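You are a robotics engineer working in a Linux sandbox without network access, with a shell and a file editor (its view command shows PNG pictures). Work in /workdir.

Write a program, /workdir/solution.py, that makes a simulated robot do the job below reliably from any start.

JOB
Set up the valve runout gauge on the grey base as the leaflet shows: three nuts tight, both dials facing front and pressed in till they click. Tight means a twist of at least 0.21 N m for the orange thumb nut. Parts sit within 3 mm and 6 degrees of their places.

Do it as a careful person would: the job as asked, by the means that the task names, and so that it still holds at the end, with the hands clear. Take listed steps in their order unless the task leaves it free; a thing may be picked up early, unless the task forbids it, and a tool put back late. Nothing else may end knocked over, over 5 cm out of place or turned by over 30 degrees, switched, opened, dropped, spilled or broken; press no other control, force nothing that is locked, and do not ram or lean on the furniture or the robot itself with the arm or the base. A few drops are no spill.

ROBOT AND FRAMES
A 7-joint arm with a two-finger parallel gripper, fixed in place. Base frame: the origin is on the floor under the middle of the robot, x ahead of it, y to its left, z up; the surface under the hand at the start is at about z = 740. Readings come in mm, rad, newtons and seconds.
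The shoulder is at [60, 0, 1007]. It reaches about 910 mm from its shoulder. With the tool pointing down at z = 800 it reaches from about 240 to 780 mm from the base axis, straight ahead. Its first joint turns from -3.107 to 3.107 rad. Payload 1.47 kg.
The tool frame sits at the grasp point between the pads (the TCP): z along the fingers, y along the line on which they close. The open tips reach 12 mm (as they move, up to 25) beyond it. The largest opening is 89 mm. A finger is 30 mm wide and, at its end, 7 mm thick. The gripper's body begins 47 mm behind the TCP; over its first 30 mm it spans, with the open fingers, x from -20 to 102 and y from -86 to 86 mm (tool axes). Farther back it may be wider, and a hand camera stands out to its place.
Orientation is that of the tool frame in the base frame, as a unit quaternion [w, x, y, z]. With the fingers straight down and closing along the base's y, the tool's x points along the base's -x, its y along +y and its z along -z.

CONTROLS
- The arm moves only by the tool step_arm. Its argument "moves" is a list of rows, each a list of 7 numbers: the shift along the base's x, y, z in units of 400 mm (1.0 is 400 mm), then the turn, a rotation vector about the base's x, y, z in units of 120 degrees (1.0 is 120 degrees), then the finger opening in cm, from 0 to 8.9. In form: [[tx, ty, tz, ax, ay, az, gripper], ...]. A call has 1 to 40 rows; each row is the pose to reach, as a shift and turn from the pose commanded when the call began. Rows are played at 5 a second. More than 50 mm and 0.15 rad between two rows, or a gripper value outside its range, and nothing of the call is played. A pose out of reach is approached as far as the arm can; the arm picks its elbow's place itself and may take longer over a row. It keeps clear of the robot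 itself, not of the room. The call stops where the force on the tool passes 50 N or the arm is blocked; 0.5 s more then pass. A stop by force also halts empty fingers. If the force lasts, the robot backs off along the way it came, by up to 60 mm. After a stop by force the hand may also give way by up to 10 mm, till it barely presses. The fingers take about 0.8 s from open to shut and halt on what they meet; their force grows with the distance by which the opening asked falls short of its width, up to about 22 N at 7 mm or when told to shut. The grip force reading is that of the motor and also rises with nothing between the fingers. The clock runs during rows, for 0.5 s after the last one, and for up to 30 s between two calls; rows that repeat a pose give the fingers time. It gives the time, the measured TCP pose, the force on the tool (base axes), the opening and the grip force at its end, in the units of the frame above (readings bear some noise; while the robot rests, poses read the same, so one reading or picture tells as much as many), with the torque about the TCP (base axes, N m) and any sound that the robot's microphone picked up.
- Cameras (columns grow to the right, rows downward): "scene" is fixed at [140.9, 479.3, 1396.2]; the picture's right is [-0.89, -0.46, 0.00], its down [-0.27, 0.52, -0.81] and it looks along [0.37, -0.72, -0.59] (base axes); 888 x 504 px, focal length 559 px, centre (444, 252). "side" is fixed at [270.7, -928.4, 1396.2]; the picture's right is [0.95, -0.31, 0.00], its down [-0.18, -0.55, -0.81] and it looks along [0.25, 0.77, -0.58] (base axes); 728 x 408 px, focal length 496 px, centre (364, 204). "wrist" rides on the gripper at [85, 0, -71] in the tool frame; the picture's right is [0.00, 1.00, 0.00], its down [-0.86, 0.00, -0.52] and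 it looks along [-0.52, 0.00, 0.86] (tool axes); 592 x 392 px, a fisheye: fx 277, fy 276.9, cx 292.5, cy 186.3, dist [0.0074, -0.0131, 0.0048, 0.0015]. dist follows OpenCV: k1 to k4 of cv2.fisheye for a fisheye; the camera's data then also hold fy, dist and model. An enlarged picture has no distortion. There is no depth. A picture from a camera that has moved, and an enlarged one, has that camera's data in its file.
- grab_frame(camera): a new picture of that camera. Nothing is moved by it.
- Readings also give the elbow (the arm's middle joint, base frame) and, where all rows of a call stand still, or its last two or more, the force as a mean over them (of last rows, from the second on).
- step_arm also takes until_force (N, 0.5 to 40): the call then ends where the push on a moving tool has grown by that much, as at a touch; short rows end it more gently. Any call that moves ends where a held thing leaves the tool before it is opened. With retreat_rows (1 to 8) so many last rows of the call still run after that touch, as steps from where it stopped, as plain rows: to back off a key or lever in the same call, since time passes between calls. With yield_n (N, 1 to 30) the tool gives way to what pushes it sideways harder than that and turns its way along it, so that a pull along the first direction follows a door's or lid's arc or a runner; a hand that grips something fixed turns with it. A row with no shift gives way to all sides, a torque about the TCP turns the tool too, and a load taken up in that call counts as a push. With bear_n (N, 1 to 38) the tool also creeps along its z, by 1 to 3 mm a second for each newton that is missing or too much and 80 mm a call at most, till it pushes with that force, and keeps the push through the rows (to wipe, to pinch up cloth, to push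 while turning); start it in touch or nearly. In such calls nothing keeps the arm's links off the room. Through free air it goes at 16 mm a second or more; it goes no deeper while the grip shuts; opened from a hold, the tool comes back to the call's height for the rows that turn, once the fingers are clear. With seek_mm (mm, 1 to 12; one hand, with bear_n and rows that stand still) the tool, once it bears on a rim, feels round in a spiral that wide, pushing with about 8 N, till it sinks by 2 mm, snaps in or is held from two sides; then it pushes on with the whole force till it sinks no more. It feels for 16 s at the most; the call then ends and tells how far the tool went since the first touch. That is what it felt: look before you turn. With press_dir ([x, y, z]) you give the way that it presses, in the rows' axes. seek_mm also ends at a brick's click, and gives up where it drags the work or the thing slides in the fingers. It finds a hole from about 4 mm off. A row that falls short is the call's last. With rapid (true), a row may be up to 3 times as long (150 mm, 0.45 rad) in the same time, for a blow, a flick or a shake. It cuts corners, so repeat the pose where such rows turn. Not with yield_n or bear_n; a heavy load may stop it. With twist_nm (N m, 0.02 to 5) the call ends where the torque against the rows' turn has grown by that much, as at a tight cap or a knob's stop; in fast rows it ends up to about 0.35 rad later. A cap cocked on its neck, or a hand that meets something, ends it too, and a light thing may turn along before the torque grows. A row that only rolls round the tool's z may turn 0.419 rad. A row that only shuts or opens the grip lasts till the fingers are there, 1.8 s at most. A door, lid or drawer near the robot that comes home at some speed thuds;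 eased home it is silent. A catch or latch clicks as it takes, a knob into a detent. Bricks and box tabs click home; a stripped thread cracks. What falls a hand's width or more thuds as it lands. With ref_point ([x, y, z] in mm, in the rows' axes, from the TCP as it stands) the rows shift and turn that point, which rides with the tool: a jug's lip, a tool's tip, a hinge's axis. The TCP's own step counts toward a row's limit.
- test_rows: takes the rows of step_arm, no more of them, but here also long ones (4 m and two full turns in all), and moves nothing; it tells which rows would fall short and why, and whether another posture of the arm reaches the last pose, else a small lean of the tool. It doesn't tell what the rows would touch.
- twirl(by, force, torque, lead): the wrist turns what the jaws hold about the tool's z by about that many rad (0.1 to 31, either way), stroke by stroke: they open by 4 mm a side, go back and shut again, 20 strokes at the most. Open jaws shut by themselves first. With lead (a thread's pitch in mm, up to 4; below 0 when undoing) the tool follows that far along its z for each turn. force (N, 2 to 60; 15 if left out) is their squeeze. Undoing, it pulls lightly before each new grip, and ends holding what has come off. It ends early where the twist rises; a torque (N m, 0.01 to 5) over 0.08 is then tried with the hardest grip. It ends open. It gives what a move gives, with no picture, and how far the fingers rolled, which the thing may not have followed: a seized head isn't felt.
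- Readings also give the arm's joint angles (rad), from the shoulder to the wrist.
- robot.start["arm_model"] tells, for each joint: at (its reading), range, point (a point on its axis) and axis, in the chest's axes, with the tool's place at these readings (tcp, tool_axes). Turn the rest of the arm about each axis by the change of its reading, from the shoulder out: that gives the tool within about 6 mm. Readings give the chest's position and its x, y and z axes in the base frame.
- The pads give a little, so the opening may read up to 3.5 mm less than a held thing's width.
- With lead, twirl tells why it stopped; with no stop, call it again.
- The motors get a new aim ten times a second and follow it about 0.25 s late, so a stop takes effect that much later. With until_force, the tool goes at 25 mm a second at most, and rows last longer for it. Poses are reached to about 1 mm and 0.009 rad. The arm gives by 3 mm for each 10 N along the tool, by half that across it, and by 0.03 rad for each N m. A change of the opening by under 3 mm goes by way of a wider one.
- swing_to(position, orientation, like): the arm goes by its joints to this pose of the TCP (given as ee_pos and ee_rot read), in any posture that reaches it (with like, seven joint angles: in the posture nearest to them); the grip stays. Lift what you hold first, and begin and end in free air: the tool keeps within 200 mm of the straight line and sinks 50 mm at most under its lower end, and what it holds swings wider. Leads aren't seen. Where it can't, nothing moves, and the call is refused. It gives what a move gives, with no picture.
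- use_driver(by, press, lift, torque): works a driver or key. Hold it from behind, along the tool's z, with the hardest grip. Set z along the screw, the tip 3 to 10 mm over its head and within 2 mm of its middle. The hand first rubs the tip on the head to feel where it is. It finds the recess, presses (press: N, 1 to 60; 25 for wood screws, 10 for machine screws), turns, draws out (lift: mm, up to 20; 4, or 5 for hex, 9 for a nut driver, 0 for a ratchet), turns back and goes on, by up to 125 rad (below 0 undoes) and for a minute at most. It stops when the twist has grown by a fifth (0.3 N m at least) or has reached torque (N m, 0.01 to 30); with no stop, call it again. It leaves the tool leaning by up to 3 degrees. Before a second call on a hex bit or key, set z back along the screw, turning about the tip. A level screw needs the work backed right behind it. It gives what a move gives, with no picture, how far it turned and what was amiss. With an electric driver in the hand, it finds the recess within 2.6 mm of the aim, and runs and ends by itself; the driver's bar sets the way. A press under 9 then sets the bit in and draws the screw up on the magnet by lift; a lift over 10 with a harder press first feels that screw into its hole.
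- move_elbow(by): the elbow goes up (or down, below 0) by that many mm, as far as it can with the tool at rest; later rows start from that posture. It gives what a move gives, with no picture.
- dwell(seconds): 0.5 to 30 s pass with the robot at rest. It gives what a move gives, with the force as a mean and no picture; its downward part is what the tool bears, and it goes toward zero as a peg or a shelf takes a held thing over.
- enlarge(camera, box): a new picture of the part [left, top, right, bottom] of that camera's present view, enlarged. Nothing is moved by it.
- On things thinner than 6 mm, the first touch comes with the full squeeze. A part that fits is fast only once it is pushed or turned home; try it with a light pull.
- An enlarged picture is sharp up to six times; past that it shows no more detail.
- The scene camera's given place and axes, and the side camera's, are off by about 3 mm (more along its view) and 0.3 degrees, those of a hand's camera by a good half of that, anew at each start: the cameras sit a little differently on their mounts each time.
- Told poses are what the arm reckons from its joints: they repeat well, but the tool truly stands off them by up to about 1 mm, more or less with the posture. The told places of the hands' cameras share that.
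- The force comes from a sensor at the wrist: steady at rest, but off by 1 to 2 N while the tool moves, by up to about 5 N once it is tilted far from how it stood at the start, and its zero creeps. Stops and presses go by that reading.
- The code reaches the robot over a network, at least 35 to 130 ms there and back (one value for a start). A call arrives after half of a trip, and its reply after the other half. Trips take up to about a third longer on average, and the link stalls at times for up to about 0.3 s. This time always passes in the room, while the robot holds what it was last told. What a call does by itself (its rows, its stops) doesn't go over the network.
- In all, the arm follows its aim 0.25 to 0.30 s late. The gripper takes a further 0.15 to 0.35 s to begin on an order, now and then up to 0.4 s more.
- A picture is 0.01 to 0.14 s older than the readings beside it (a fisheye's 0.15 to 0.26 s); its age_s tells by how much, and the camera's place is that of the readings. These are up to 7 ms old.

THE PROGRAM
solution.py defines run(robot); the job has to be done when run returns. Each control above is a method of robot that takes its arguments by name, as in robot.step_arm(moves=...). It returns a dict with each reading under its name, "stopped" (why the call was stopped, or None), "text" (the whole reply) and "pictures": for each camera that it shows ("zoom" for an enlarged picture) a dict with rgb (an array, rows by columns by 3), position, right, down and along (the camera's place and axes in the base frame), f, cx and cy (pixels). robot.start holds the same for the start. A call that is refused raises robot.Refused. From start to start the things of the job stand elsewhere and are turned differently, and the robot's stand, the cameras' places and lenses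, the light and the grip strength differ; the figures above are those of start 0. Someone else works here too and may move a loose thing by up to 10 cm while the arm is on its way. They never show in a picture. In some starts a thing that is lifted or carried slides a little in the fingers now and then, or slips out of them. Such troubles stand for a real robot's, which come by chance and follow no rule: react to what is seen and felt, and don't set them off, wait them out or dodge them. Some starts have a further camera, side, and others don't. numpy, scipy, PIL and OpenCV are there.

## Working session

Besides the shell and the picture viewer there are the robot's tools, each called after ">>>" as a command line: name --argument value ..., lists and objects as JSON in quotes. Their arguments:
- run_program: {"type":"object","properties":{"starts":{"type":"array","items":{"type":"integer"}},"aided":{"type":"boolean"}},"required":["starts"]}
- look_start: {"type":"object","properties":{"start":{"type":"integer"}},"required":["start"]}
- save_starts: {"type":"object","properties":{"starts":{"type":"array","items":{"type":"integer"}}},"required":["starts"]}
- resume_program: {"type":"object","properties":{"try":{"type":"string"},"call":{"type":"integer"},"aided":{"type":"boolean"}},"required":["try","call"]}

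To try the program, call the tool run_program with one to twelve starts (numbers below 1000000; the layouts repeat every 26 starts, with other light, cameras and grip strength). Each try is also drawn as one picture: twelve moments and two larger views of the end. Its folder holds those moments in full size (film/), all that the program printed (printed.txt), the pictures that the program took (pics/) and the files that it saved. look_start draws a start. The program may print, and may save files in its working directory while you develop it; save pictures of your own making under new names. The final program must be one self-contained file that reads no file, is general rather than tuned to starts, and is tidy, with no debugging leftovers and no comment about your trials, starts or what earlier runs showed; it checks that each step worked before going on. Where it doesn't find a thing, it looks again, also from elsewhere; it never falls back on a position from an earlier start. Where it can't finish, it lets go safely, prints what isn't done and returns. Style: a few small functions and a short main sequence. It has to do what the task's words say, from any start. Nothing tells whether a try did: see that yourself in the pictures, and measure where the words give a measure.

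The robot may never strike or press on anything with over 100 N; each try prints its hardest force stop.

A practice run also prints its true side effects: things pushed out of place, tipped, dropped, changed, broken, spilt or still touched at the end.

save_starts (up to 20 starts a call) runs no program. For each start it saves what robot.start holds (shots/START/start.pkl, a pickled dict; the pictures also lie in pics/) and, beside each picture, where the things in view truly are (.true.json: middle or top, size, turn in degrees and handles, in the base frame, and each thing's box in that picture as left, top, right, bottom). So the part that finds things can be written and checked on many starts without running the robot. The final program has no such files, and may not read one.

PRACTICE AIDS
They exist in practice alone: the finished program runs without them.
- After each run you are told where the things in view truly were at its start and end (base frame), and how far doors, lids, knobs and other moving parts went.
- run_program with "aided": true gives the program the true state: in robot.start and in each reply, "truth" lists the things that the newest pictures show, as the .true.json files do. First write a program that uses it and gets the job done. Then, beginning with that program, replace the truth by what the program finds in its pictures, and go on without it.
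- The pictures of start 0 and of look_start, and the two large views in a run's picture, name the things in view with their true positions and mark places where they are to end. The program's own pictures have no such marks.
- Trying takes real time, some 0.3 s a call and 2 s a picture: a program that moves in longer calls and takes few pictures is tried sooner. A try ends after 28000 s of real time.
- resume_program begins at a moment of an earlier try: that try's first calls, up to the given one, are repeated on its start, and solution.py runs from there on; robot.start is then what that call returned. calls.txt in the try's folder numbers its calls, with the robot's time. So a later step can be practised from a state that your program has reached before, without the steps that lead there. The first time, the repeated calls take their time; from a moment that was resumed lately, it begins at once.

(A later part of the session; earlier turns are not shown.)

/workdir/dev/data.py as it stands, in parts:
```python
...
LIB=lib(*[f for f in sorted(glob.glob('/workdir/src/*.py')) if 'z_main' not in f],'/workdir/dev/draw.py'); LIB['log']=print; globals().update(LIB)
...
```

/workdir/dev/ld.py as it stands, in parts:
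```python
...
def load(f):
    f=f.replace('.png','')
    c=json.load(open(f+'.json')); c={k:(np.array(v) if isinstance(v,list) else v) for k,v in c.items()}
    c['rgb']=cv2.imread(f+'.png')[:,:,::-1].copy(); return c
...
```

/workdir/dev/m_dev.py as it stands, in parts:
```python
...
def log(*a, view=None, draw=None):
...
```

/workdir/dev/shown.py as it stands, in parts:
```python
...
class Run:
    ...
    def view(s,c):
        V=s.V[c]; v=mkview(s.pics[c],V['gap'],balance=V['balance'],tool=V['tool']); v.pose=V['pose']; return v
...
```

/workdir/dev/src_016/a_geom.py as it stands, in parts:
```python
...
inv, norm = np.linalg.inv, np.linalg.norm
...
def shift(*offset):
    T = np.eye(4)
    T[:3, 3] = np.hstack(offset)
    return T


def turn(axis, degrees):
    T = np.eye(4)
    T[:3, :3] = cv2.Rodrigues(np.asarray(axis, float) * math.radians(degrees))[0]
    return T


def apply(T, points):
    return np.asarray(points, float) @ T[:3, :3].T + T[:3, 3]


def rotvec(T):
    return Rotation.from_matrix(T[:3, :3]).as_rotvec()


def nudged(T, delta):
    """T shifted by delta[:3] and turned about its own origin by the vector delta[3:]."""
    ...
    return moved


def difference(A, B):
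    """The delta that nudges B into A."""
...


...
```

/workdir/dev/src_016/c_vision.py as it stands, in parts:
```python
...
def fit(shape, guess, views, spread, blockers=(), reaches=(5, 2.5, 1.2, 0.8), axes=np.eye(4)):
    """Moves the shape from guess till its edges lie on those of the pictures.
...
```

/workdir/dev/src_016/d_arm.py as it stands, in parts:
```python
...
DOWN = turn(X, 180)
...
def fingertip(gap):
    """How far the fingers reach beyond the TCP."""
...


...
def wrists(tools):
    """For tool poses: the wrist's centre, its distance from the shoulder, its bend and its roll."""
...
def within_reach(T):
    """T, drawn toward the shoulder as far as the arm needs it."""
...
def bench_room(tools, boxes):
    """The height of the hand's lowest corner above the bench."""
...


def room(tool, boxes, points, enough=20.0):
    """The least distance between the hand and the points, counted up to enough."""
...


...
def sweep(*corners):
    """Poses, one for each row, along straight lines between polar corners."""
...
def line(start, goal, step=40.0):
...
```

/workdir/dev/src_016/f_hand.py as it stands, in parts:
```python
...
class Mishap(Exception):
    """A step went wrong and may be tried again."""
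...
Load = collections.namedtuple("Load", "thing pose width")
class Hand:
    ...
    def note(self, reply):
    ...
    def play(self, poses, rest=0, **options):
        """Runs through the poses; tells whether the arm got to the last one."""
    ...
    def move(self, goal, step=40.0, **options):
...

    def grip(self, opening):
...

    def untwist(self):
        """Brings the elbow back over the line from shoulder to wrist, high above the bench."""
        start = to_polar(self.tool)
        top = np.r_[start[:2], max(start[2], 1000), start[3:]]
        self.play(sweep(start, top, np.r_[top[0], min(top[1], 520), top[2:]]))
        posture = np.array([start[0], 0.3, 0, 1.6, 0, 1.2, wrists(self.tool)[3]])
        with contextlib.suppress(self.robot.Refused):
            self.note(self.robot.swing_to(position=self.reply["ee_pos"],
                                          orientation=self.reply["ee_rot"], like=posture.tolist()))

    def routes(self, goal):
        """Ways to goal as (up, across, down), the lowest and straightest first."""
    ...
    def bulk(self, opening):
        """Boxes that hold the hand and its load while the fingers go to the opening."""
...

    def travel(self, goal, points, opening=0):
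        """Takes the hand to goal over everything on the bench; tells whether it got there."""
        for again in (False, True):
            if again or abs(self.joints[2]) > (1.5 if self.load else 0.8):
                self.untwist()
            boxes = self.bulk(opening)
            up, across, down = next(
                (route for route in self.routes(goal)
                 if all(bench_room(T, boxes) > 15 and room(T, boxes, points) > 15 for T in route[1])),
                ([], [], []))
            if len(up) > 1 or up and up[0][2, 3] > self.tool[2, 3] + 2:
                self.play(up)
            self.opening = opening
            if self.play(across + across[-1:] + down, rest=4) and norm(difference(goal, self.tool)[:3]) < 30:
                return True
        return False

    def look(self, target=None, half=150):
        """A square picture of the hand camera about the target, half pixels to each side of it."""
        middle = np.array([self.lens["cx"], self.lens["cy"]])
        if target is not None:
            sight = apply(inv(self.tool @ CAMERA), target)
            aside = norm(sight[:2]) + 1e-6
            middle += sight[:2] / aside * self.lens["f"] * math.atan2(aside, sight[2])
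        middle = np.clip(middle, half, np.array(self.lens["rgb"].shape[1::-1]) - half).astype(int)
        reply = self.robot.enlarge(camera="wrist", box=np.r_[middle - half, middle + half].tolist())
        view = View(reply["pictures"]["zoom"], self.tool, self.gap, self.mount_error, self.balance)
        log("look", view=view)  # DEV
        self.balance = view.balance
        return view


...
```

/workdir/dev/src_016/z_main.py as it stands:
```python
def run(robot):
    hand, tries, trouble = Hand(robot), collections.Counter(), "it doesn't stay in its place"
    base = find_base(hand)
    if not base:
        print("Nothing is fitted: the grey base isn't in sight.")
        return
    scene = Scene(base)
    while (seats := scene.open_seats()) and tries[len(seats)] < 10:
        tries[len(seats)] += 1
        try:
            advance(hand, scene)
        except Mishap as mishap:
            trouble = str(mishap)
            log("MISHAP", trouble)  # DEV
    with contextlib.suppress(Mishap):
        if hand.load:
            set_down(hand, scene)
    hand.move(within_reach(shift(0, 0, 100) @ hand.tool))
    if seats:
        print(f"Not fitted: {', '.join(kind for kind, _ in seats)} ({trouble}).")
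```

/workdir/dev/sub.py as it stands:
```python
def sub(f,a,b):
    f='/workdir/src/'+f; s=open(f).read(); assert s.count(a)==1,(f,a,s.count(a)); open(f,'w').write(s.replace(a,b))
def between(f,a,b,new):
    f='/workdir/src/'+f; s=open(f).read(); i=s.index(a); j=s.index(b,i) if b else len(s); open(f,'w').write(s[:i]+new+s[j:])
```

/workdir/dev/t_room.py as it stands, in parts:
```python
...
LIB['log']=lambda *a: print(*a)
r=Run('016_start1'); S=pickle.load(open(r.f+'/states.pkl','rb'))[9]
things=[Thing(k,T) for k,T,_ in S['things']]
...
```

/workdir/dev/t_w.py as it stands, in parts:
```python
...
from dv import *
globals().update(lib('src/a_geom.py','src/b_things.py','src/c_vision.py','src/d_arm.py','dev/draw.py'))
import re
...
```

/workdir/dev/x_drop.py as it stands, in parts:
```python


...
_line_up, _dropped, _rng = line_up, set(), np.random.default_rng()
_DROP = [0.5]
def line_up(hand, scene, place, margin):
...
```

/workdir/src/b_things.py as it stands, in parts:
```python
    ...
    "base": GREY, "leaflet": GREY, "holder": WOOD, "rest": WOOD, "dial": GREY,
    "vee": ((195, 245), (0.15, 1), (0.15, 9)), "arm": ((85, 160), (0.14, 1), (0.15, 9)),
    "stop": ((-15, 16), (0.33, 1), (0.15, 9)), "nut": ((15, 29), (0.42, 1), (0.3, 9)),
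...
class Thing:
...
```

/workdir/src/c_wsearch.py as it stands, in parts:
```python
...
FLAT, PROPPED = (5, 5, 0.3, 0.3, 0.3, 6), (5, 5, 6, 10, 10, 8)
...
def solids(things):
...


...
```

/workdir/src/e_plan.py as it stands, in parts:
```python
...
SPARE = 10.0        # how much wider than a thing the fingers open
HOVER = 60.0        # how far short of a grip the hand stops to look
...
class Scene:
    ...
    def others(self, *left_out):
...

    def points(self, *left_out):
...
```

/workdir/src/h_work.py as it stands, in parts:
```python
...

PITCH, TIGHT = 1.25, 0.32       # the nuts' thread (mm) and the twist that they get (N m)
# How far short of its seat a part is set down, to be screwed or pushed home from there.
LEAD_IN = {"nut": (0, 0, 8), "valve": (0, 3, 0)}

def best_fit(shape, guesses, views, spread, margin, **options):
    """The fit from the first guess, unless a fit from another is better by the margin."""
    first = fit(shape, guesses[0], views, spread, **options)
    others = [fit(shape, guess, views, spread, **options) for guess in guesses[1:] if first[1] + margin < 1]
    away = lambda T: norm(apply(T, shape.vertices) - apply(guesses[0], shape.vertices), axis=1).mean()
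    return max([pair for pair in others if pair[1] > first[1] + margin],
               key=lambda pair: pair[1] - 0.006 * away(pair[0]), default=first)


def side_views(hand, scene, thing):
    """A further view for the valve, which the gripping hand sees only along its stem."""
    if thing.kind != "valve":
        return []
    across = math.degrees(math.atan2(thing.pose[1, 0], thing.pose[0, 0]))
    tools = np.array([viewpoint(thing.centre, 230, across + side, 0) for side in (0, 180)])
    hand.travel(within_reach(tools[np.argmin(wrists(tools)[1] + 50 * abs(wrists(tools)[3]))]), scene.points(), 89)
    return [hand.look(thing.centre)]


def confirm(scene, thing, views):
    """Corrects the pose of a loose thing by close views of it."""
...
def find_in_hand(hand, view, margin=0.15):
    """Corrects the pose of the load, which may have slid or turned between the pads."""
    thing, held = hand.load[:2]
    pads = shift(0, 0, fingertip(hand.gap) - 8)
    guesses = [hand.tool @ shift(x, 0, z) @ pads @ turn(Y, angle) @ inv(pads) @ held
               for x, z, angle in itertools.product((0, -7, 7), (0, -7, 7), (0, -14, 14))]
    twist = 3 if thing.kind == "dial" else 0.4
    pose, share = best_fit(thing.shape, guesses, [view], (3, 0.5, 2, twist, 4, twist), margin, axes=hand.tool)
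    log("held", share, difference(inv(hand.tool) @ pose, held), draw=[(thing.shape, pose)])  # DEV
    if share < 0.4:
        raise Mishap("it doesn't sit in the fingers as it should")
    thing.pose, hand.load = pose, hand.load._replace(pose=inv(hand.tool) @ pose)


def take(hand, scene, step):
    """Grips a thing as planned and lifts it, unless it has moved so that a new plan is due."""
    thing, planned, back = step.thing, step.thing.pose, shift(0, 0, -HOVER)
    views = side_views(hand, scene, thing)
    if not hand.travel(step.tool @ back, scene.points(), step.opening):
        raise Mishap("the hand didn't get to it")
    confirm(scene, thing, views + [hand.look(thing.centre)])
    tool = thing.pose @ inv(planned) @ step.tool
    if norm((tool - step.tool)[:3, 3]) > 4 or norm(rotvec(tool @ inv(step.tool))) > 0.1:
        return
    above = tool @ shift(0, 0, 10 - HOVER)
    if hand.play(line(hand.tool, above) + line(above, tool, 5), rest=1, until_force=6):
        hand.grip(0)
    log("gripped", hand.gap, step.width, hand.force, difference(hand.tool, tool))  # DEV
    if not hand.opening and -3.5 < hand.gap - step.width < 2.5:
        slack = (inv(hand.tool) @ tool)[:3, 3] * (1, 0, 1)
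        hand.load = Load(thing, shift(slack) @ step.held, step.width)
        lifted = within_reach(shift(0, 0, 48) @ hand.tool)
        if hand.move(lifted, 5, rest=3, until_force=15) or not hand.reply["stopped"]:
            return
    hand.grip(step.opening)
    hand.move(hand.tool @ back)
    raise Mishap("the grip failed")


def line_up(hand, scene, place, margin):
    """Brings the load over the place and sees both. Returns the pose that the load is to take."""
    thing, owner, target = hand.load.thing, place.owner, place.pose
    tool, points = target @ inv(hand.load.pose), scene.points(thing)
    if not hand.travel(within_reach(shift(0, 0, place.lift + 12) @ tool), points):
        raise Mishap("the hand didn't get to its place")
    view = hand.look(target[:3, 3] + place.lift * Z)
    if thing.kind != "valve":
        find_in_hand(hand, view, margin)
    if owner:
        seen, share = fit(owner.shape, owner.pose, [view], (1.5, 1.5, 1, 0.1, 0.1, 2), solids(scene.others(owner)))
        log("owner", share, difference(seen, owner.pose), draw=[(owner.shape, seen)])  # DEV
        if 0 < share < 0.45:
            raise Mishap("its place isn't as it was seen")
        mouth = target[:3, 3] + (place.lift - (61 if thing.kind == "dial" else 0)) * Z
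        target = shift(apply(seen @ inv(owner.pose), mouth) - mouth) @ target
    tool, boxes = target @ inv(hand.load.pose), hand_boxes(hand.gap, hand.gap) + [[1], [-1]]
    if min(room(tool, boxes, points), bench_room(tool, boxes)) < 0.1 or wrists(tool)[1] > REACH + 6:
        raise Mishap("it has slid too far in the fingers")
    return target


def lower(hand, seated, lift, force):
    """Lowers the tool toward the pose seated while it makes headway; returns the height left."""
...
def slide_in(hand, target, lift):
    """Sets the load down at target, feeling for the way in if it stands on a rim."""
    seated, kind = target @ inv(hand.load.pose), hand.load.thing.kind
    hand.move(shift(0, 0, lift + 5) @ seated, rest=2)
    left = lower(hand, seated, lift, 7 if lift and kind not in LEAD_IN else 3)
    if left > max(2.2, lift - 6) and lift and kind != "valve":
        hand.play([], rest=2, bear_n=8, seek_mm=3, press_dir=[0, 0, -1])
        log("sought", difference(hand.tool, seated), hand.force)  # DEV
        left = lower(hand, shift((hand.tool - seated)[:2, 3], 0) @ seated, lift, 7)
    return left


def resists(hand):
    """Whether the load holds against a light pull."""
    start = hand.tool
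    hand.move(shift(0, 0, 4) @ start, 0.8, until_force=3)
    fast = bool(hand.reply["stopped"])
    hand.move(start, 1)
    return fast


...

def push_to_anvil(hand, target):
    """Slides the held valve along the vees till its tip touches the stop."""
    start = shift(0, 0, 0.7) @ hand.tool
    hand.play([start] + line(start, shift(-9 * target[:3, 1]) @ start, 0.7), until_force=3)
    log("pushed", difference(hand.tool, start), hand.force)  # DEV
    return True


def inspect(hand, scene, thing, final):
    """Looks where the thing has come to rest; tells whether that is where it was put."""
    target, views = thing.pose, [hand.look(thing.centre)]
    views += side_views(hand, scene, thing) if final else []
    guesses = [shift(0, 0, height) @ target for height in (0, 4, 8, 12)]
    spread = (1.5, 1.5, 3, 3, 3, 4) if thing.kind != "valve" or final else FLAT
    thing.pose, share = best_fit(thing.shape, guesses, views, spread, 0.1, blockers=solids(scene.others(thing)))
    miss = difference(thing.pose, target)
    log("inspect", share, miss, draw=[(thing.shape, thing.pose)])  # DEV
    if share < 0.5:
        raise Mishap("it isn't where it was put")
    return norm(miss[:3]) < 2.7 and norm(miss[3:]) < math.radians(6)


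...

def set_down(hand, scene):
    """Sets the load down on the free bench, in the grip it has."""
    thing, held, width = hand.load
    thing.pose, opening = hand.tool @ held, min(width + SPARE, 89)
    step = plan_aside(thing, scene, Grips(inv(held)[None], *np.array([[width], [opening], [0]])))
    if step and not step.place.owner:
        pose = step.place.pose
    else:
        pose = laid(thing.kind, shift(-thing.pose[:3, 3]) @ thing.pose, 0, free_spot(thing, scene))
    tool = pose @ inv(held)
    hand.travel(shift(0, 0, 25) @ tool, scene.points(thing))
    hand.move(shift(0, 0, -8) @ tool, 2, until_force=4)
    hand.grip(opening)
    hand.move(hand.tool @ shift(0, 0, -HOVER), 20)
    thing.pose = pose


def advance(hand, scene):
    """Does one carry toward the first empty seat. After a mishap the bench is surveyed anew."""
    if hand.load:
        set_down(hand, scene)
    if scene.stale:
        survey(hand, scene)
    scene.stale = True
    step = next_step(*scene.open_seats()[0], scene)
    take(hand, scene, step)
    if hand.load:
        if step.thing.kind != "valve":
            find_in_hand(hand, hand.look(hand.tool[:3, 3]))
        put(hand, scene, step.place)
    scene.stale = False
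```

View /tmp/a.png

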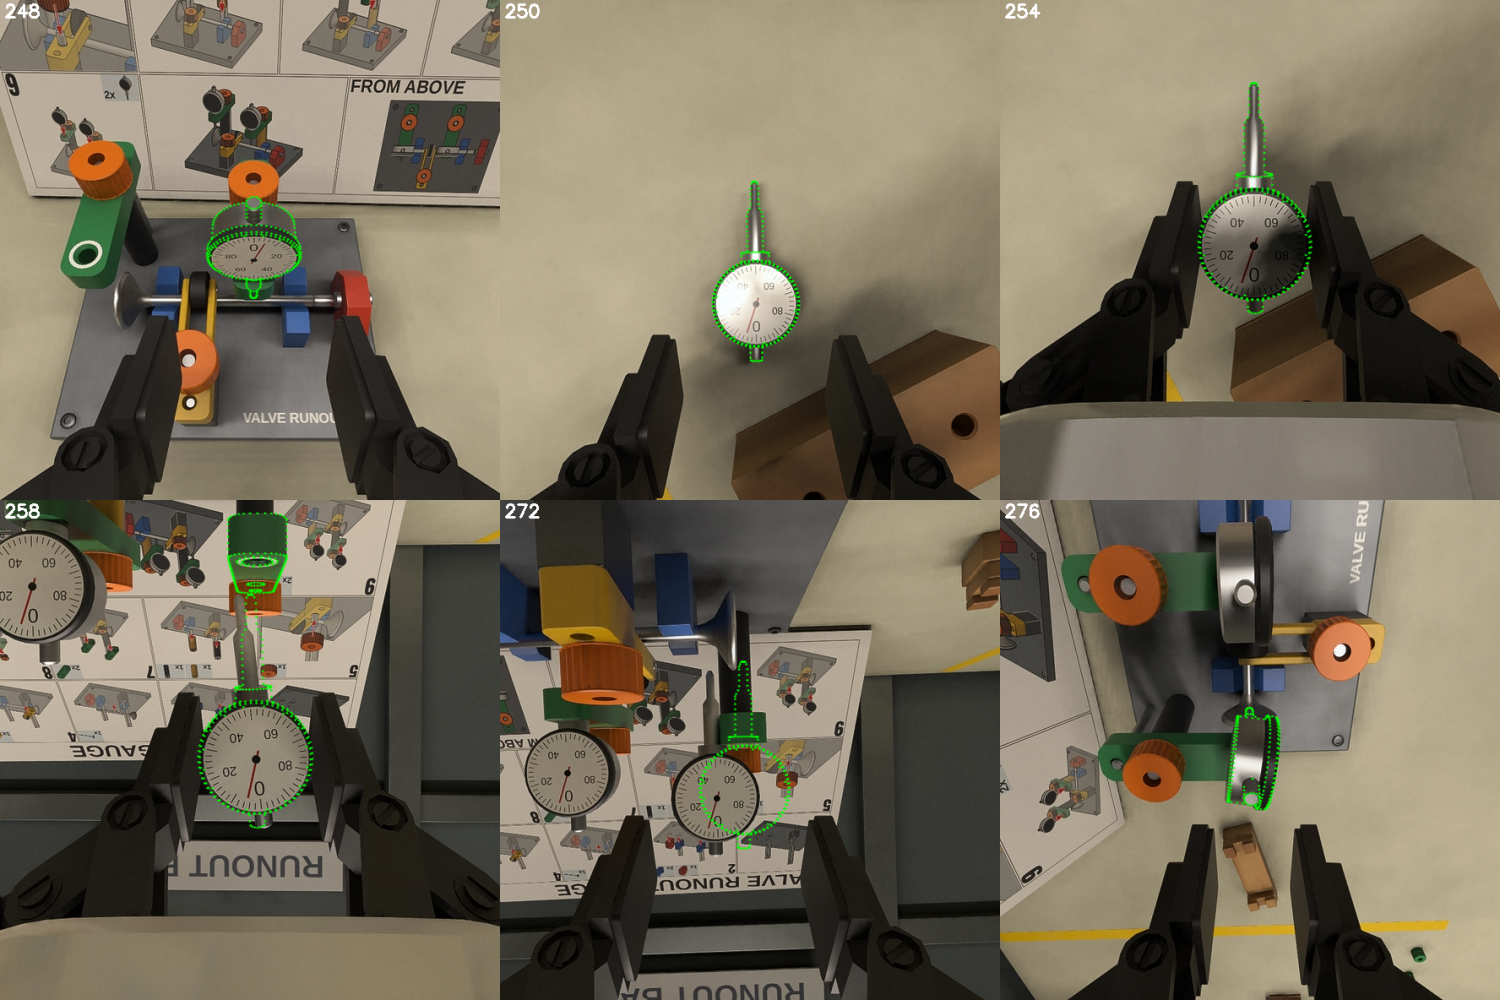

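```bash
cd /workdir && for f in runs/01[67]_*/log.txt; do echo $f | cut -d/ -f2; grep -B1 twirl $f | grep -v '^--' | sed -E 's/.* t [0-9.]+ \[[^,]*, [^,]*, ([0-9.]+)\] F (\[[^]]*\]).*gap ([0-9.]+) q \[[^]]*\]/\1 /; s/fingers rolled: /r/; s/strokes: /s/' | tr '\n' '|' | sed 's/stopped: //g; s/  */ /g'; echo; done | cut -c1-900
```

```text
016_start1
838.2 |835.0 r16.581 s6|833.2 r15.708 s6|833.1 r2.339 s3 the twist at the wrist rose to the torque asked for|856.2 |853.2 r16.232 s6|850.7 r15.882 s6|850.0 r2.531 s3 the twist at the wrist rose to the torque asked for|870.9 |868.3 r16.232 s6|865.5 r15.708 s6|864.4 r2.339 s4 the twist at the wrist rose to the torque asked for|
016_start2

016_start3
838.7 |836.1 r16.406 s6|831.8 r15.708 s6|831.5 r2.321 s3 the twist at the wrist rose to the torque asked for|859.6 |856.8 r16.057 s6|853.1 r15.708 s6|852.7 r2.426 s3 the twist at the wrist rose to the torque asked for|874.4 |871.0 r16.057 s6|868.0 r15.708 s6|867.1 r2.321 s4 the twist at the wrist rose to the torque asked for|
016_start4
838.2 |834.9 r16.755 s6|832.0 r15.708 s6|831.6 r1.902 s3 the twist at the wrist rose to the torque asked for|857.2 |855.1 r16.232 s6|852.5 r15.882 s6|852.2 r2.339 s4 the twist at the wrist rose to the torque asked for|873.5 |871.2 r16.057 s6|869.8 r15.882 s6|870.0 r2.321 s3 the twist at the wrist rose to the torque asked for|
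017_start10
842.0 |840.9 r16.406 s6|839.9 r15.708 s6|839.4 r3.194 s4 it turns too hard, or the strokes slip, at about 0.29 N m|
017_start2

017_start5
841.3 |838.1 r16.057 s6|835.6 r16.232 s6|835.3 r2.025 s3 the twist at the wrist rose to the torque asked for|859.5 |855.2 r16.057 s6|851.7 r15.708 s6|851.0 r2.339 s4 the twist at the wrist rose to the torque asked for|874.1 |870.2 r16.232 s6|866.6 r15.708 s6|866.0 r2.339 s4 the twist at the wrist rose to the torque asked for|
017_start6
841.9 |839.3 r16.406 s6|836.8 r15.708 s6|836.5 r2.496 s3 the twist at the wrist rose to the torque asked for|858.8 |855.5 r16.057 s6|852.5 r15.708 s6|852.0 r2.409 s3 the twist at the wrist rose to the torque asked for|873.4 |869.4 r16.232 s6|867.3 r15.708 s6|867.6 r3.176 s4 the twist at the wrist rose to the torque asked for|
017_start8
842.3 |840.0 r16.406 s6|836.9 r15.708 s6|835.9 r3.176 s4 the twist at the wrist rose to the torque asked for|859.7 |857.1 r16.057 s6|855.0 r15.708 s6|854.8 r2.304 s4 the twist at the wrist rose to the torque asked for|873.9 |871.3 r16.232 s6|868.4 r15.708 s6|868.6 r2.496 s4 the twist at the wrist rose to the torque asked for|
017_start9
841.1 |839.4 r16.406 s6|838.7 r15.708 s6|838.5 r2.286 s4 the twist at the wrist rose to the torque asked for|858.9 |857.2 r16.057 s6|857.3 r15.708 s6|856.9 r3.176 s5 the twist at the wrist rose to the torque asked for|
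```

```bash
cd /workdir && for f in runs/01[67]_*/log.txt; do echo $f | cut -d/ -f2; awk '/=== state/{k=$5} k=="dial" && (/heard/ || /pressed/ || /lowered/ || /inspect/ || /===/)' $f | sed -E 's/ +\. step_arm.* F (\[[^]]*\]).*(heard: [a-z]*).*/ \1 \2/; s/ real.*//; s/\| .*\]//' | tr '\n' '|' ; echo; done | cut -c1-900; echo; grep -h " inspect" runs/01[67]_*/log.txt | awk '{print $3}' | sort -n | uniq -c | tr '\n' ' '; echo;  grep -h " confirm" runs/01[67]_*/log.txt | awk '$4<0.9{print $3,$4}' | sort | tr '\n' ';'; echo; grep -h " held " runs/01[67]_*/log.txt | awk '$2=="held" && $3<0.9{print $3}' | sort | tr '\n' ' '
```

```text
016_start1
360 === state 16 dial|371 [0.9, 1.4, 1.0] heard: snap|371 lowered [0.46 0.00 0.05 |374 inspect 0.99 [0.33 -0.03 -0.54 |374 === state 17 dial|385 lowered [0.02 0.28 1.63 |386 lowered [-0.08 0.17 1.73 |389 inspect 0.96 [-0.06 0.08 1.82 |389 === state 18 dial|401 [-2.6, 1.1, 0.4] heard: snap|401 lowered [-0.32 0.08 1.17 |404 inspect 0.93 [-0.21 -0.03 0.55 |
016_start2

016_start3
334 === state 17 dial|345 [0.2, 0.4, 0.4] heard: snap|345 lowered [-0.56 0.16 0.90 |348 inspect 0.91 [-0.18 -0.08 0.59 |348 === state 18 dial|359 [1.3, 0.4, -0.2] heard: snap|359 lowered [0.54 0.42 0.87 |362 inspect 0.98 [-0.22 0.22 0.11 |
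016_start4
288 === state 14 dial|300 [1.5, -1.4, -0.8] heard: snap|300 lowered [0.60 -0.18 0.25 |303 inspect 1.00 [0.46 0.06 -0.49 |303 === state 15 dial|315 [0.2, -1.3, 0.8] heard: snap|315 lowered [-0.62 0.02 1.16 |318 inspect 0.90 [-0.31 0.11 0.10 |
017_start10

017_start2

017_start5
290 === state 15 dial|301 [-1.0, 1.9, 0.9] heard: snap|301 lowered [-0.31 0.45 0.70 |304 inspect 0.92 [-0.30 0.12 0.11 |304 === state 16 dial|316 lowered [0.26 -0.11 0.63 |319 inspect 0.88 [0.52 0.31 0.45 |319 === state 17 dial|330 [-0.7, 1.7, 0.5] heard: snap|330 lowered [-0.50 0.61 1.95 |331 lowered [0.11 -0.15 2.05 |334 inspect 0.95 [-0.22 0.34 0.67 |
017_start6
234 === state 12 dial|245 [0.4, -0.4, 0.8] heard: snap|245 lowered [-0.13 0.02 0.74 |248 inspect 0.94 [0.17 0.08 0.55 |248 === state 13 dial|260 lowered [0.11 -0.41 36.19 |261 lowered [0.19 -0.20 36.29 |263 lowered [0.40 -1.10 19.69 |264 lowered [0.34 -0.56 18.99 |265 lowered [-0.48 -4.86 -0.71 |266 pressed [3.69 -9.11 -1.13 |267 pressed [5.08 -8.79 -4.23 |272 inspect 0.54 [-0.23 -0.49 -3.17 |272 === state 14 dial|276 === state 15 dial|287 lowered [0.01 1.75 -1.55 |288 [-3.7, 2.6, 11.5] heard: snap|288 pressed [0.06 1.94 -2.55 |291 inspect 0.95 [0.19 -0.06 0.07 |
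017_start8
251 === state 13 dial|253 === state 14 dial|282 [-2.2, -1.5, -1.9] heard: snap|282 lowered [-0.52 -0.03 0.66 |285 inspect 0.92 [-0.34 0.04 0.14 |285 === state 15 dial|299 lowered [-0.08 0.42 1.88 |300 lowered [-0.17 0.03 1.58 |301 pressed [-0.53 0.25 1.59 |302 [-9.1, -0.8, 18.7] heard: snap|302 pressed [-0.32 0.41 0.57 |305 inspect 0.97 [0.17 -0.34 0.06 |
017_start9


      1 0.51       1 0.54       1 0.88       1 0.90       1 0.91       2 0.92       2 0.93       2 0.94       7 0.95       7 0.96      11 0.97      17 0.98      31 0.99      30 1.00       1 1.01 
brass 0.66;brass 0.77;dial 0.57;dial 0.89;dial 0.89;dial 0.89;dial 0.89;valve 0.63;valve 0.87;vee 0.79;
0.73 0.80 0.80 0.81 0.81 0.82 0.83 0.83 0.84 0.84 0.85 0.86 0.86 0.86 0.87 0.87 0.87 0.88 0.88 0.88 0.88 0.89 0.89 0.89 0.89 0.89 
```

```bash
cd /workdir/dev; S=500 python3 shown.py 017_start9 65 55 40 017_start5 90 95 017_start8 253; cat t_held.py | head -40
```

```text
from shown import *
H=pickle.load(open('held.pkl','rb')); runs={}
rng=np.random.default_rng(0)
seen=collections.Counter()
for name,c,kind,prior,n in H:
    seen[name,kind]+=1
    if seen[name,kind]>6: continue
    r=runs.setdefault(name,None) or Run(name); runs[name]=r; v=r.view(c); shape=SHAPES[kind]; tool=v.tool; gap=r.V[c]['gap']
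    pads=shift(0,0,fingertip(gap)-8); tw=3 if kind=='dial' else .4
    res=[]
    for x,z,a in itertools.product((0,-7,7),(0,-7,7),(0,-14,14)):
        T,s=fit(shape,tool@shift(x,0,z)@pads@turn(Y,a)@inv(pads)@prior,[v],(3,.2,2,tw,4,tw),axes=tool)
        away=norm(apply(T,shape.vertices)-apply(tool@prior,shape.vertices),axis=1).mean()
        sil=v.silhouette(shape,T)
        res.append((s,away))
    res=np.array(res); far=res[res[:,1]>4.5]
    print(name[4:],c,kind,n,'%.2f %.1f'%tuple(res[0]),'far %.2f %.1f'%tuple(far[far[:,0].argmax()]), '***' if far[:,0].max()>res[0,0]-0.03 else '')
```

View /tmp/a.png

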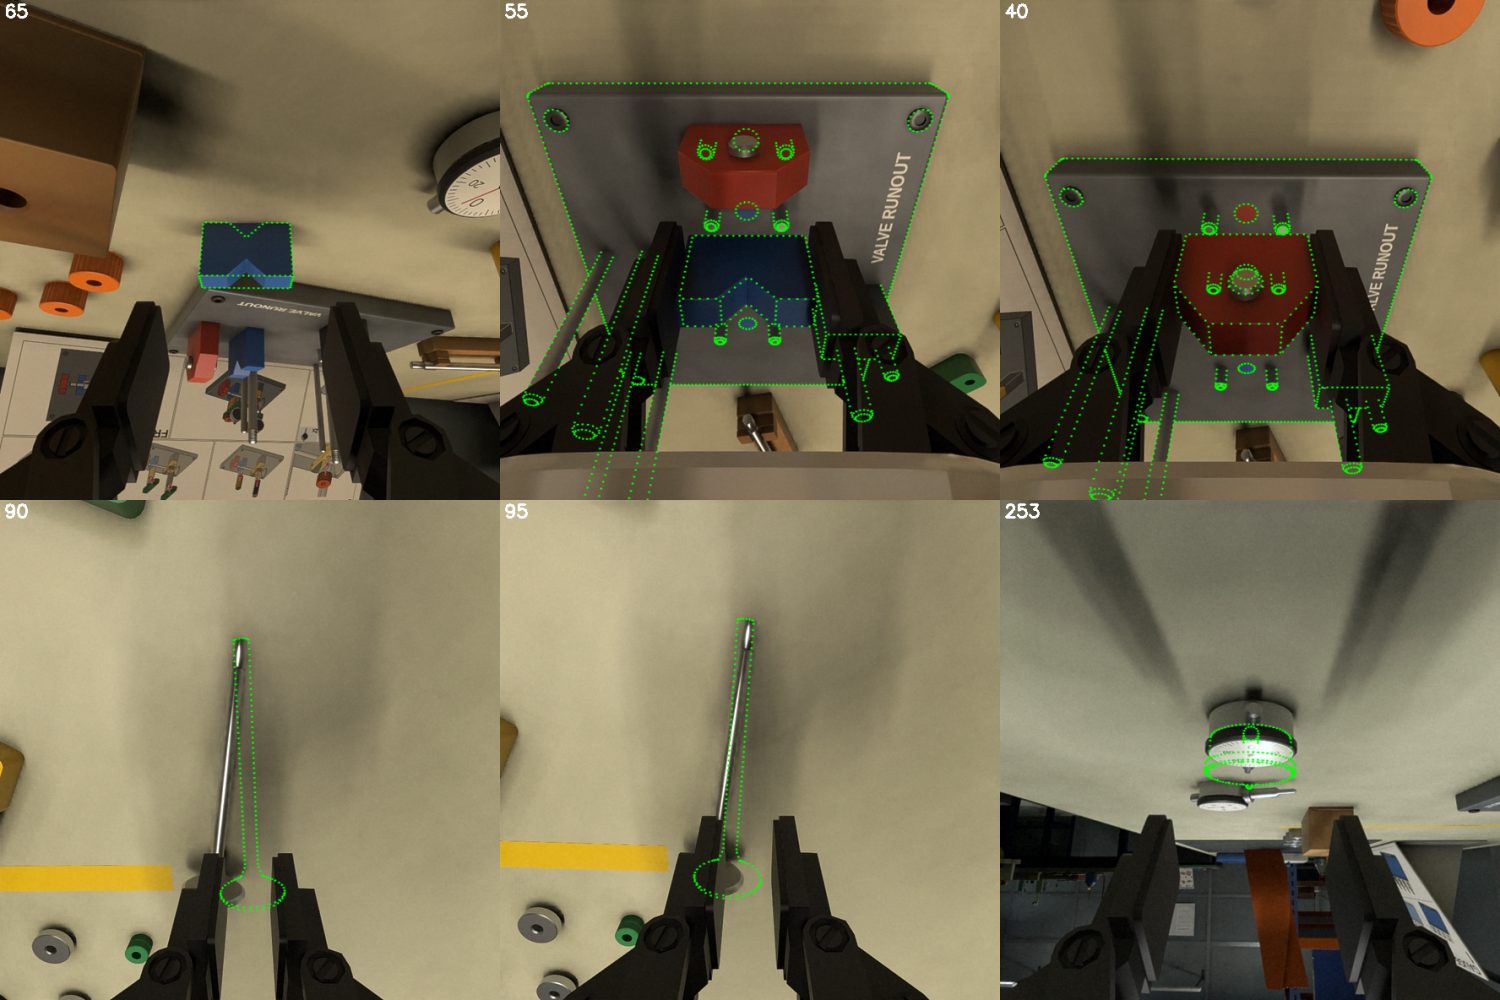

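```bash
cd /workdir/dev && python3 - <<'E'
from sub import *
sub('b_things.py','"vee": ((195, 245), (0.15, 1), (0.15, 9)), "arm": ((85, 160), (0.14, 1), (0.15, 9)),','"vee": ((190, 245), (0.15, 1), (0.08, 9)), "arm": ((85, 160), (0.14, 1), (0.1, 9)),')
between('f_hand.py','    def travel(','    def look(','''    def travel(self, goal, points, opening=0):
        """Takes the hand to goal over everything on the bench; tells whether it got there."""
        for attempt in range(3):
            if attempt or abs(self.joints[2]) > (1.5 if self.load else 0.8):
                self.untwist()
            boxes = self.bulk(opening)
            up, across, down = next(
                (route for route in self.routes(goal)
                 if all(bench_room(T, boxes) > 15 and room(T, boxes, points) > 15 for T in route[1])),
                ([], [], []))
            if up and up[-1][2, 3] > self.tool[2, 3] + 2 and not self.play(up):
                continue
            self.opening = opening
            if self.play(across + across[-1:] + down, rest=4) and norm(difference(goal, self.tool)[:3]) < 30:
                return True
        return False

''')
f='h_work.py'
between(f,'PITCH, TIGHT','# How far short','''PITCH = 1.25                    # of the nuts' thread
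TIGHT, ENOUGH = 0.32, 0.22      # the twist that a nut gets, and the least that will do (N m)
''')
between(f,'def best_fit','def side_views','''def best_fit(shape, guesses, views, spread, margin, **options):
    """The fit from the first guess, unless another is better by a margin that grows with its distance."""
    first, share = fit(shape, guesses[0], views, spread, **options)
    fits = [fit(shape, guess, views, spread, **options) for guess in guesses[1:] if share < 0.93]

    def worth(pair):
        away = norm(apply(pair[0], shape.vertices) - apply(first, shape.vertices), axis=1).mean()
        return pair[1] - margin * min(away / 6 + 0.1, 1) - 0.002 * away

    return max([(first, share)] + fits, key=worth)


''')
sub(f,'''    twist = 3 if thing.kind == "dial" else 0.4
''','''    twist = 0.4
    if thing.kind == "dial":
        twist, guesses = 3, guesses + [guesses[0] @ turn(X, angle) for angle in range(-15, 16, 5)]
''')
between(f,'def take(','def line_up','''def take(hand, scene, step):
    """Grips a thing as planned, unless it has moved so that a new plan is due."""
    thing, planned = step.thing, step.thing.pose
    views = side_views(hand, scene, thing)
    if not hand.travel(step.tool @ shift(0, 0, -HOVER), scene.points(), step.opening):
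        raise Mishap("the hand didn't get to it")
    confirm(scene, thing, views + [hand.look(thing.centre)])
    tool = thing.pose @ inv(planned) @ step.tool
    if norm((tool - step.tool)[:3, 3]) > 4 or norm(rotvec(tool @ inv(step.tool))) > 0.1:
        return
    above = tool @ shift(0, 0, 10 - HOVER)
    if hand.play(line(hand.tool, above) + line(above, tool, 5), rest=1, until_force=6):
        hand.grip(0)
    log("gripped", hand.gap, step.width, hand.force, difference(hand.tool, tool))  # DEV
    if hand.opening or not -3.5 < hand.gap - step.width < 2.5:
        let_go(hand, step.width)
        raise Mishap("the grip failed")
    slack = (inv(hand.tool) @ tool)[:3, 3] * (1, 0, 1)
    hand.load = Load(thing, shift(slack) @ step.held, step.width)


def let_go(hand, width):
    hand.grip(max(hand.opening, min(width + SPARE, 89)))
    hand.move(hand.tool @ shift(0, 0, -HOVER), 20, rest=4)


def comes_up(hand, height, force):
    """Lifts the load unless it resists that force; tells whether it came."""
    start = hand.tool
    hand.move(within_reach(shift(0, 0, height) @ start), min(height / 8, 5), rest=3, until_force=force)
    came = hand.tool[2, 3] - start[2, 3] > height / 2
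    if not came:
        hand.move(start, 2)
    return came


''')
sub(f,'''        left = lower(hand, shift((hand.tool - seated)[:2, 3], 0) @ seated, lift, 7)
    return left
''','''        left = lower(hand, shift((hand.tool - seated)[:2, 3], 0) @ seated, lift, 7)
    return left if norm((hand.tool - seated)[:2, 3]) < 5.5 else math.inf
''')
between(f,'def resists(','def push_to_anvil','''def start_thread(hand):
    """Starts the held nut on its thread by a turn under a light push, and tries it with a pull."""
    axis = shift((hand.tool @ hand.load.pose)[:3, 3])
    spun = lambda start, degrees: [axis @ turn(-Z, angle) @ inv(axis) @ start
                                   for angle in np.linspace(0, degrees, 2 + int(abs(degrees) / 7.5))[1:]]
    hand.play(spun(hand.tool, min(0, -60 - math.degrees(hand.joints[6]))))
    hand.play(spun(hand.tool, 200), bear_n=3)
    if comes_up(hand, 8, 4):
        raise Mishap("the thread didn't catch")


def tighten(hand, target):
    """Twirls the held nut down to target. If the strokes slip, a little less twist has to do."""
    axis = (hand.tool @ hand.load.pose)[:2, 3]
    hand.grip(38)
    for attempt in range(8):
        height = target[2, 3] + fingertip(28) + max(7.5, 12 - 2.3 * attempt)
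        roll = math.degrees(math.atan2(hand.tool[1, 0], hand.tool[0, 0]))
        hand.move(shift(axis, height) @ turn(Z, roll) @ DOWN, rest=1)
        hand.note(hand.robot.twirl(by=31, force=15, torque=TIGHT, lead=PITCH))
        why = hand.reply["stopped"] or ""
        twist = TIGHT if "torque asked" in why else float((re.findall(r"([\\d.]+) N m", why) or [0])[0])
        if twist >= max(ENOUGH, min(TIGHT, 0.36 - 0.03 * attempt)):
            return True
    return False


def screw_on(hand, target):
    start_thread(hand)
    return tighten(hand, target)


def press_home(hand, target):
    """Presses the held dial into its collet till it clicks."""
    for force in (15, 28):
        if not hand.clicked:
            left = (hand.tool @ hand.load.pose - target)[2, 3]
            hand.move(shift(0, 0, -left - 12) @ hand.tool, 1.5, until_force=force)
            log("pressed", difference(hand.tool @ hand.load.pose, target))  # DEV
    return hand.clicked


''')
between(f,'def inspect(','def set_down','''def inspect(hand, scene, thing, place, home):
    """Looks where the thing has come to rest, and notes it as seated if it is home in its seat."""
    target, views = thing.pose, [hand.look(thing.centre)]
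    views += side_views(hand, scene, thing) if place.final else []
    guesses = [shift(0, 0, height) @ target for height in (0, 4, 8, 12)]
    spread = (1.5, 1.5, 3, 3, 3, 4) if thing.kind != "valve" or place.final else FLAT
    thing.pose, share = best_fit(thing.shape, guesses, views, spread, 0.1, blockers=solids(scene.others(thing)))
    miss = difference(thing.pose, target)
    log("inspect", share, miss, draw=[(thing.shape, thing.pose)])  # DEV
    if share < 0.7:
        raise Mishap("it isn't where it was put")
    if home and place.final and norm(miss[:3]) < 2.8 and norm(miss[3:]) < math.radians(6):
        thing.pose, thing.seated = place.pose, True


def put(hand, scene, place):
    """Sets the load in its place, screws or pushes it home if it needs that, and lets go."""
    thing, width = hand.load.thing, hand.load.width
    finish = place.final and {"nut": screw_on, "dial": press_home, "valve": push_to_anvil}.get(thing.kind)
    lead = shift(LEAD_IN.get(thing.kind, (0, 0, 0)) if place.final else (0, 0, 0))
    lift, hand.clicked = place.lift - lead[2, 3], False
    for margin in (0.15, 0.05, 0):
        target = line_up(hand, scene, place, margin)
        above = hand.tool[2, 3]
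        left = slide_in(hand, target @ lead, lift)
        if left < (8 if finish is press_home else 4 if thing.kind == "valve" or not lift else 2.5):
            break
        hand.move(shift(0, 0, above - hand.tool[2, 3]) @ hand.tool, 10)
    else:
        raise Mishap("it doesn't go in")
    home = finish(hand, target) if finish else True
    let_go(hand, width)
    thing.pose = target
    inspect(hand, scene, thing, place, home)


def leave_fast(hand, scene, place):
    """Lets go of a load that won't come up. In its seat, a dial has clicked and a nut is on its thread."""
    thing, width = hand.load.thing, hand.load.width
    home = place.final and thing.kind in ("nut", "dial") and norm((thing.pose - place.pose)[:3, 3]) < 12
    if home and thing.kind == "nut":
        home, thing.pose = tighten(hand, place.pose), shift(0, 0, (place.pose - thing.pose)[2, 3]) @ thing.pose
    let_go(hand, width)
    if not home:
        raise Mishap("it is stuck")
    inspect(hand, scene, thing, place, home)


''')
sub(f,'''    hand.grip(opening)
    hand.move(hand.tool @ shift(0, 0, -HOVER), 20)
    thing.pose = pose
''','''    let_go(hand, width)
    thing.pose = pose
''')
sub(f,'''    if hand.load:
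        if step.thing.kind != "valve":
            find_in_hand(hand, hand.look(hand.tool[:3, 3]))
        put(hand, scene, step.place)
''','''    if hand.load and comes_up(hand, 48, 15):
        if step.thing.kind != "valve":
            find_in_hand(hand, hand.look(hand.tool[:3, 3]))
        put(hand, scene, step.place)
    elif hand.load:
        leave_fast(hand, scene, step.place)
''')
sub('z_main.py','except Mishap as mishap:','except (Mishap, robot.Refused) as mishap:')
sub('z_main.py','contextlib.suppress(Mishap)','contextlib.suppress(Mishap, robot.Refused)')
E
cat > t_held3.py <<'E'
# replays the logged in-hand fits with the present find_in_hand
from shown import *
for name in sys.argv[1:]:
    r=Run(name); S=pickle.load(open(r.f+'/states.pkl','rb'))
    for l in open(r.f+'/log.txt'):
        w=l.split()
        if len(w)>2 and w[1]=='held' and float(w[2])<0.93:
            c=int(w[0]); v=r.view(c); _,kind,T=[d for d in r.V[c]['draw'] if d[0]=='held'][0]
            nums=np.array(re.sub(r'[\[\]|]',' ',l[l.index('['):]).split(),float); nums[3:]=np.radians(nums[3:])
            prior=nudged(inv(v.tool)@T,-nums)
            class H: pass
            h=H(); h.tool=v.tool; h.gap=r.V[c]['gap']; h.load=Load(Thing(kind,T),prior,0); out=[]
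            LIB['log']=lambda *a,**k: out.append(a)
            find_in_hand(h,v); d=difference(h.load.pose,inv(v.tool)@T)
            if abs(d[:3]).max()>0.5 or abs(d[3:]).max()>0.02: print(name,c,kind,w[2],'-> %.2f'%out[0][1],d[:3].round(1),np.degrees(d[3:]).round(1))
E
time python3 t_held3.py 017_start6 017_start5 017_start8 017_start9 017_start10 017_start2 016_start1 016_start3 016_start4
```

```text
017_start6 240 dial 0.84 -> 0.87 [-0.8  0.   0.6] [0.4 0.1 0.7]
017_start6 258 dial 0.80 -> 0.98 [ 0.5  0.4 -0.7] [ 1.6 -0.  -4.7]
real	0m10.227s
user	0m10.327s
sys	0m0.072s
```

```bash
cd /workdir/dev && python3 - <<'E'
from sub import *
sub('h_work.py','if comes_up(hand, 8, 4):','if comes_up(hand, 9, 8):')
sub('h_work.py','came = hand.tool[2, 3] - start[2, 3] > height / 2','came = hand.tool[2, 3] - start[2, 3] > (0.7 * height if hand.reply["stopped"] else 4)')
sub('f_hand.py','''        self.play(sweep(start, top, np.r_[top[0], min(top[1], 520), top[2:]]))
        posture = np.array([start[0], 0.3, 0, 1.6, 0, 1.2, wrists(self.tool)[3]])
        with contextlib.suppress(self.robot.Refused):
            self.note(self.robot.swing_to(position=self.reply["ee_pos"],
                                          orientation=self.reply["ee_rot"], like=posture.tolist()))
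''','''        self.play(sweep(start, top, np.r_[top[0], min(top[1], 520), top[2:]]))
        posture = [float(start[0]), 0.3, 0, 1.6, 0, 1.2, float(wrists(self.tool)[3])]
        if self.tool[2, 3] > 950:
            with contextlib.suppress(self.robot.Refused):
                self.note(self.robot.swing_to(position=self.reply["ee_pos"],
                                              orientation=self.reply["ee_rot"], like=posture))
''')
E
sed -i 's/_DROP = \[0.5\]/_DROP = [0.3]/' x_drop.py; cd .. && dev/build.py dev extra=dev/x_drop.py
```

```text
(no output)
```

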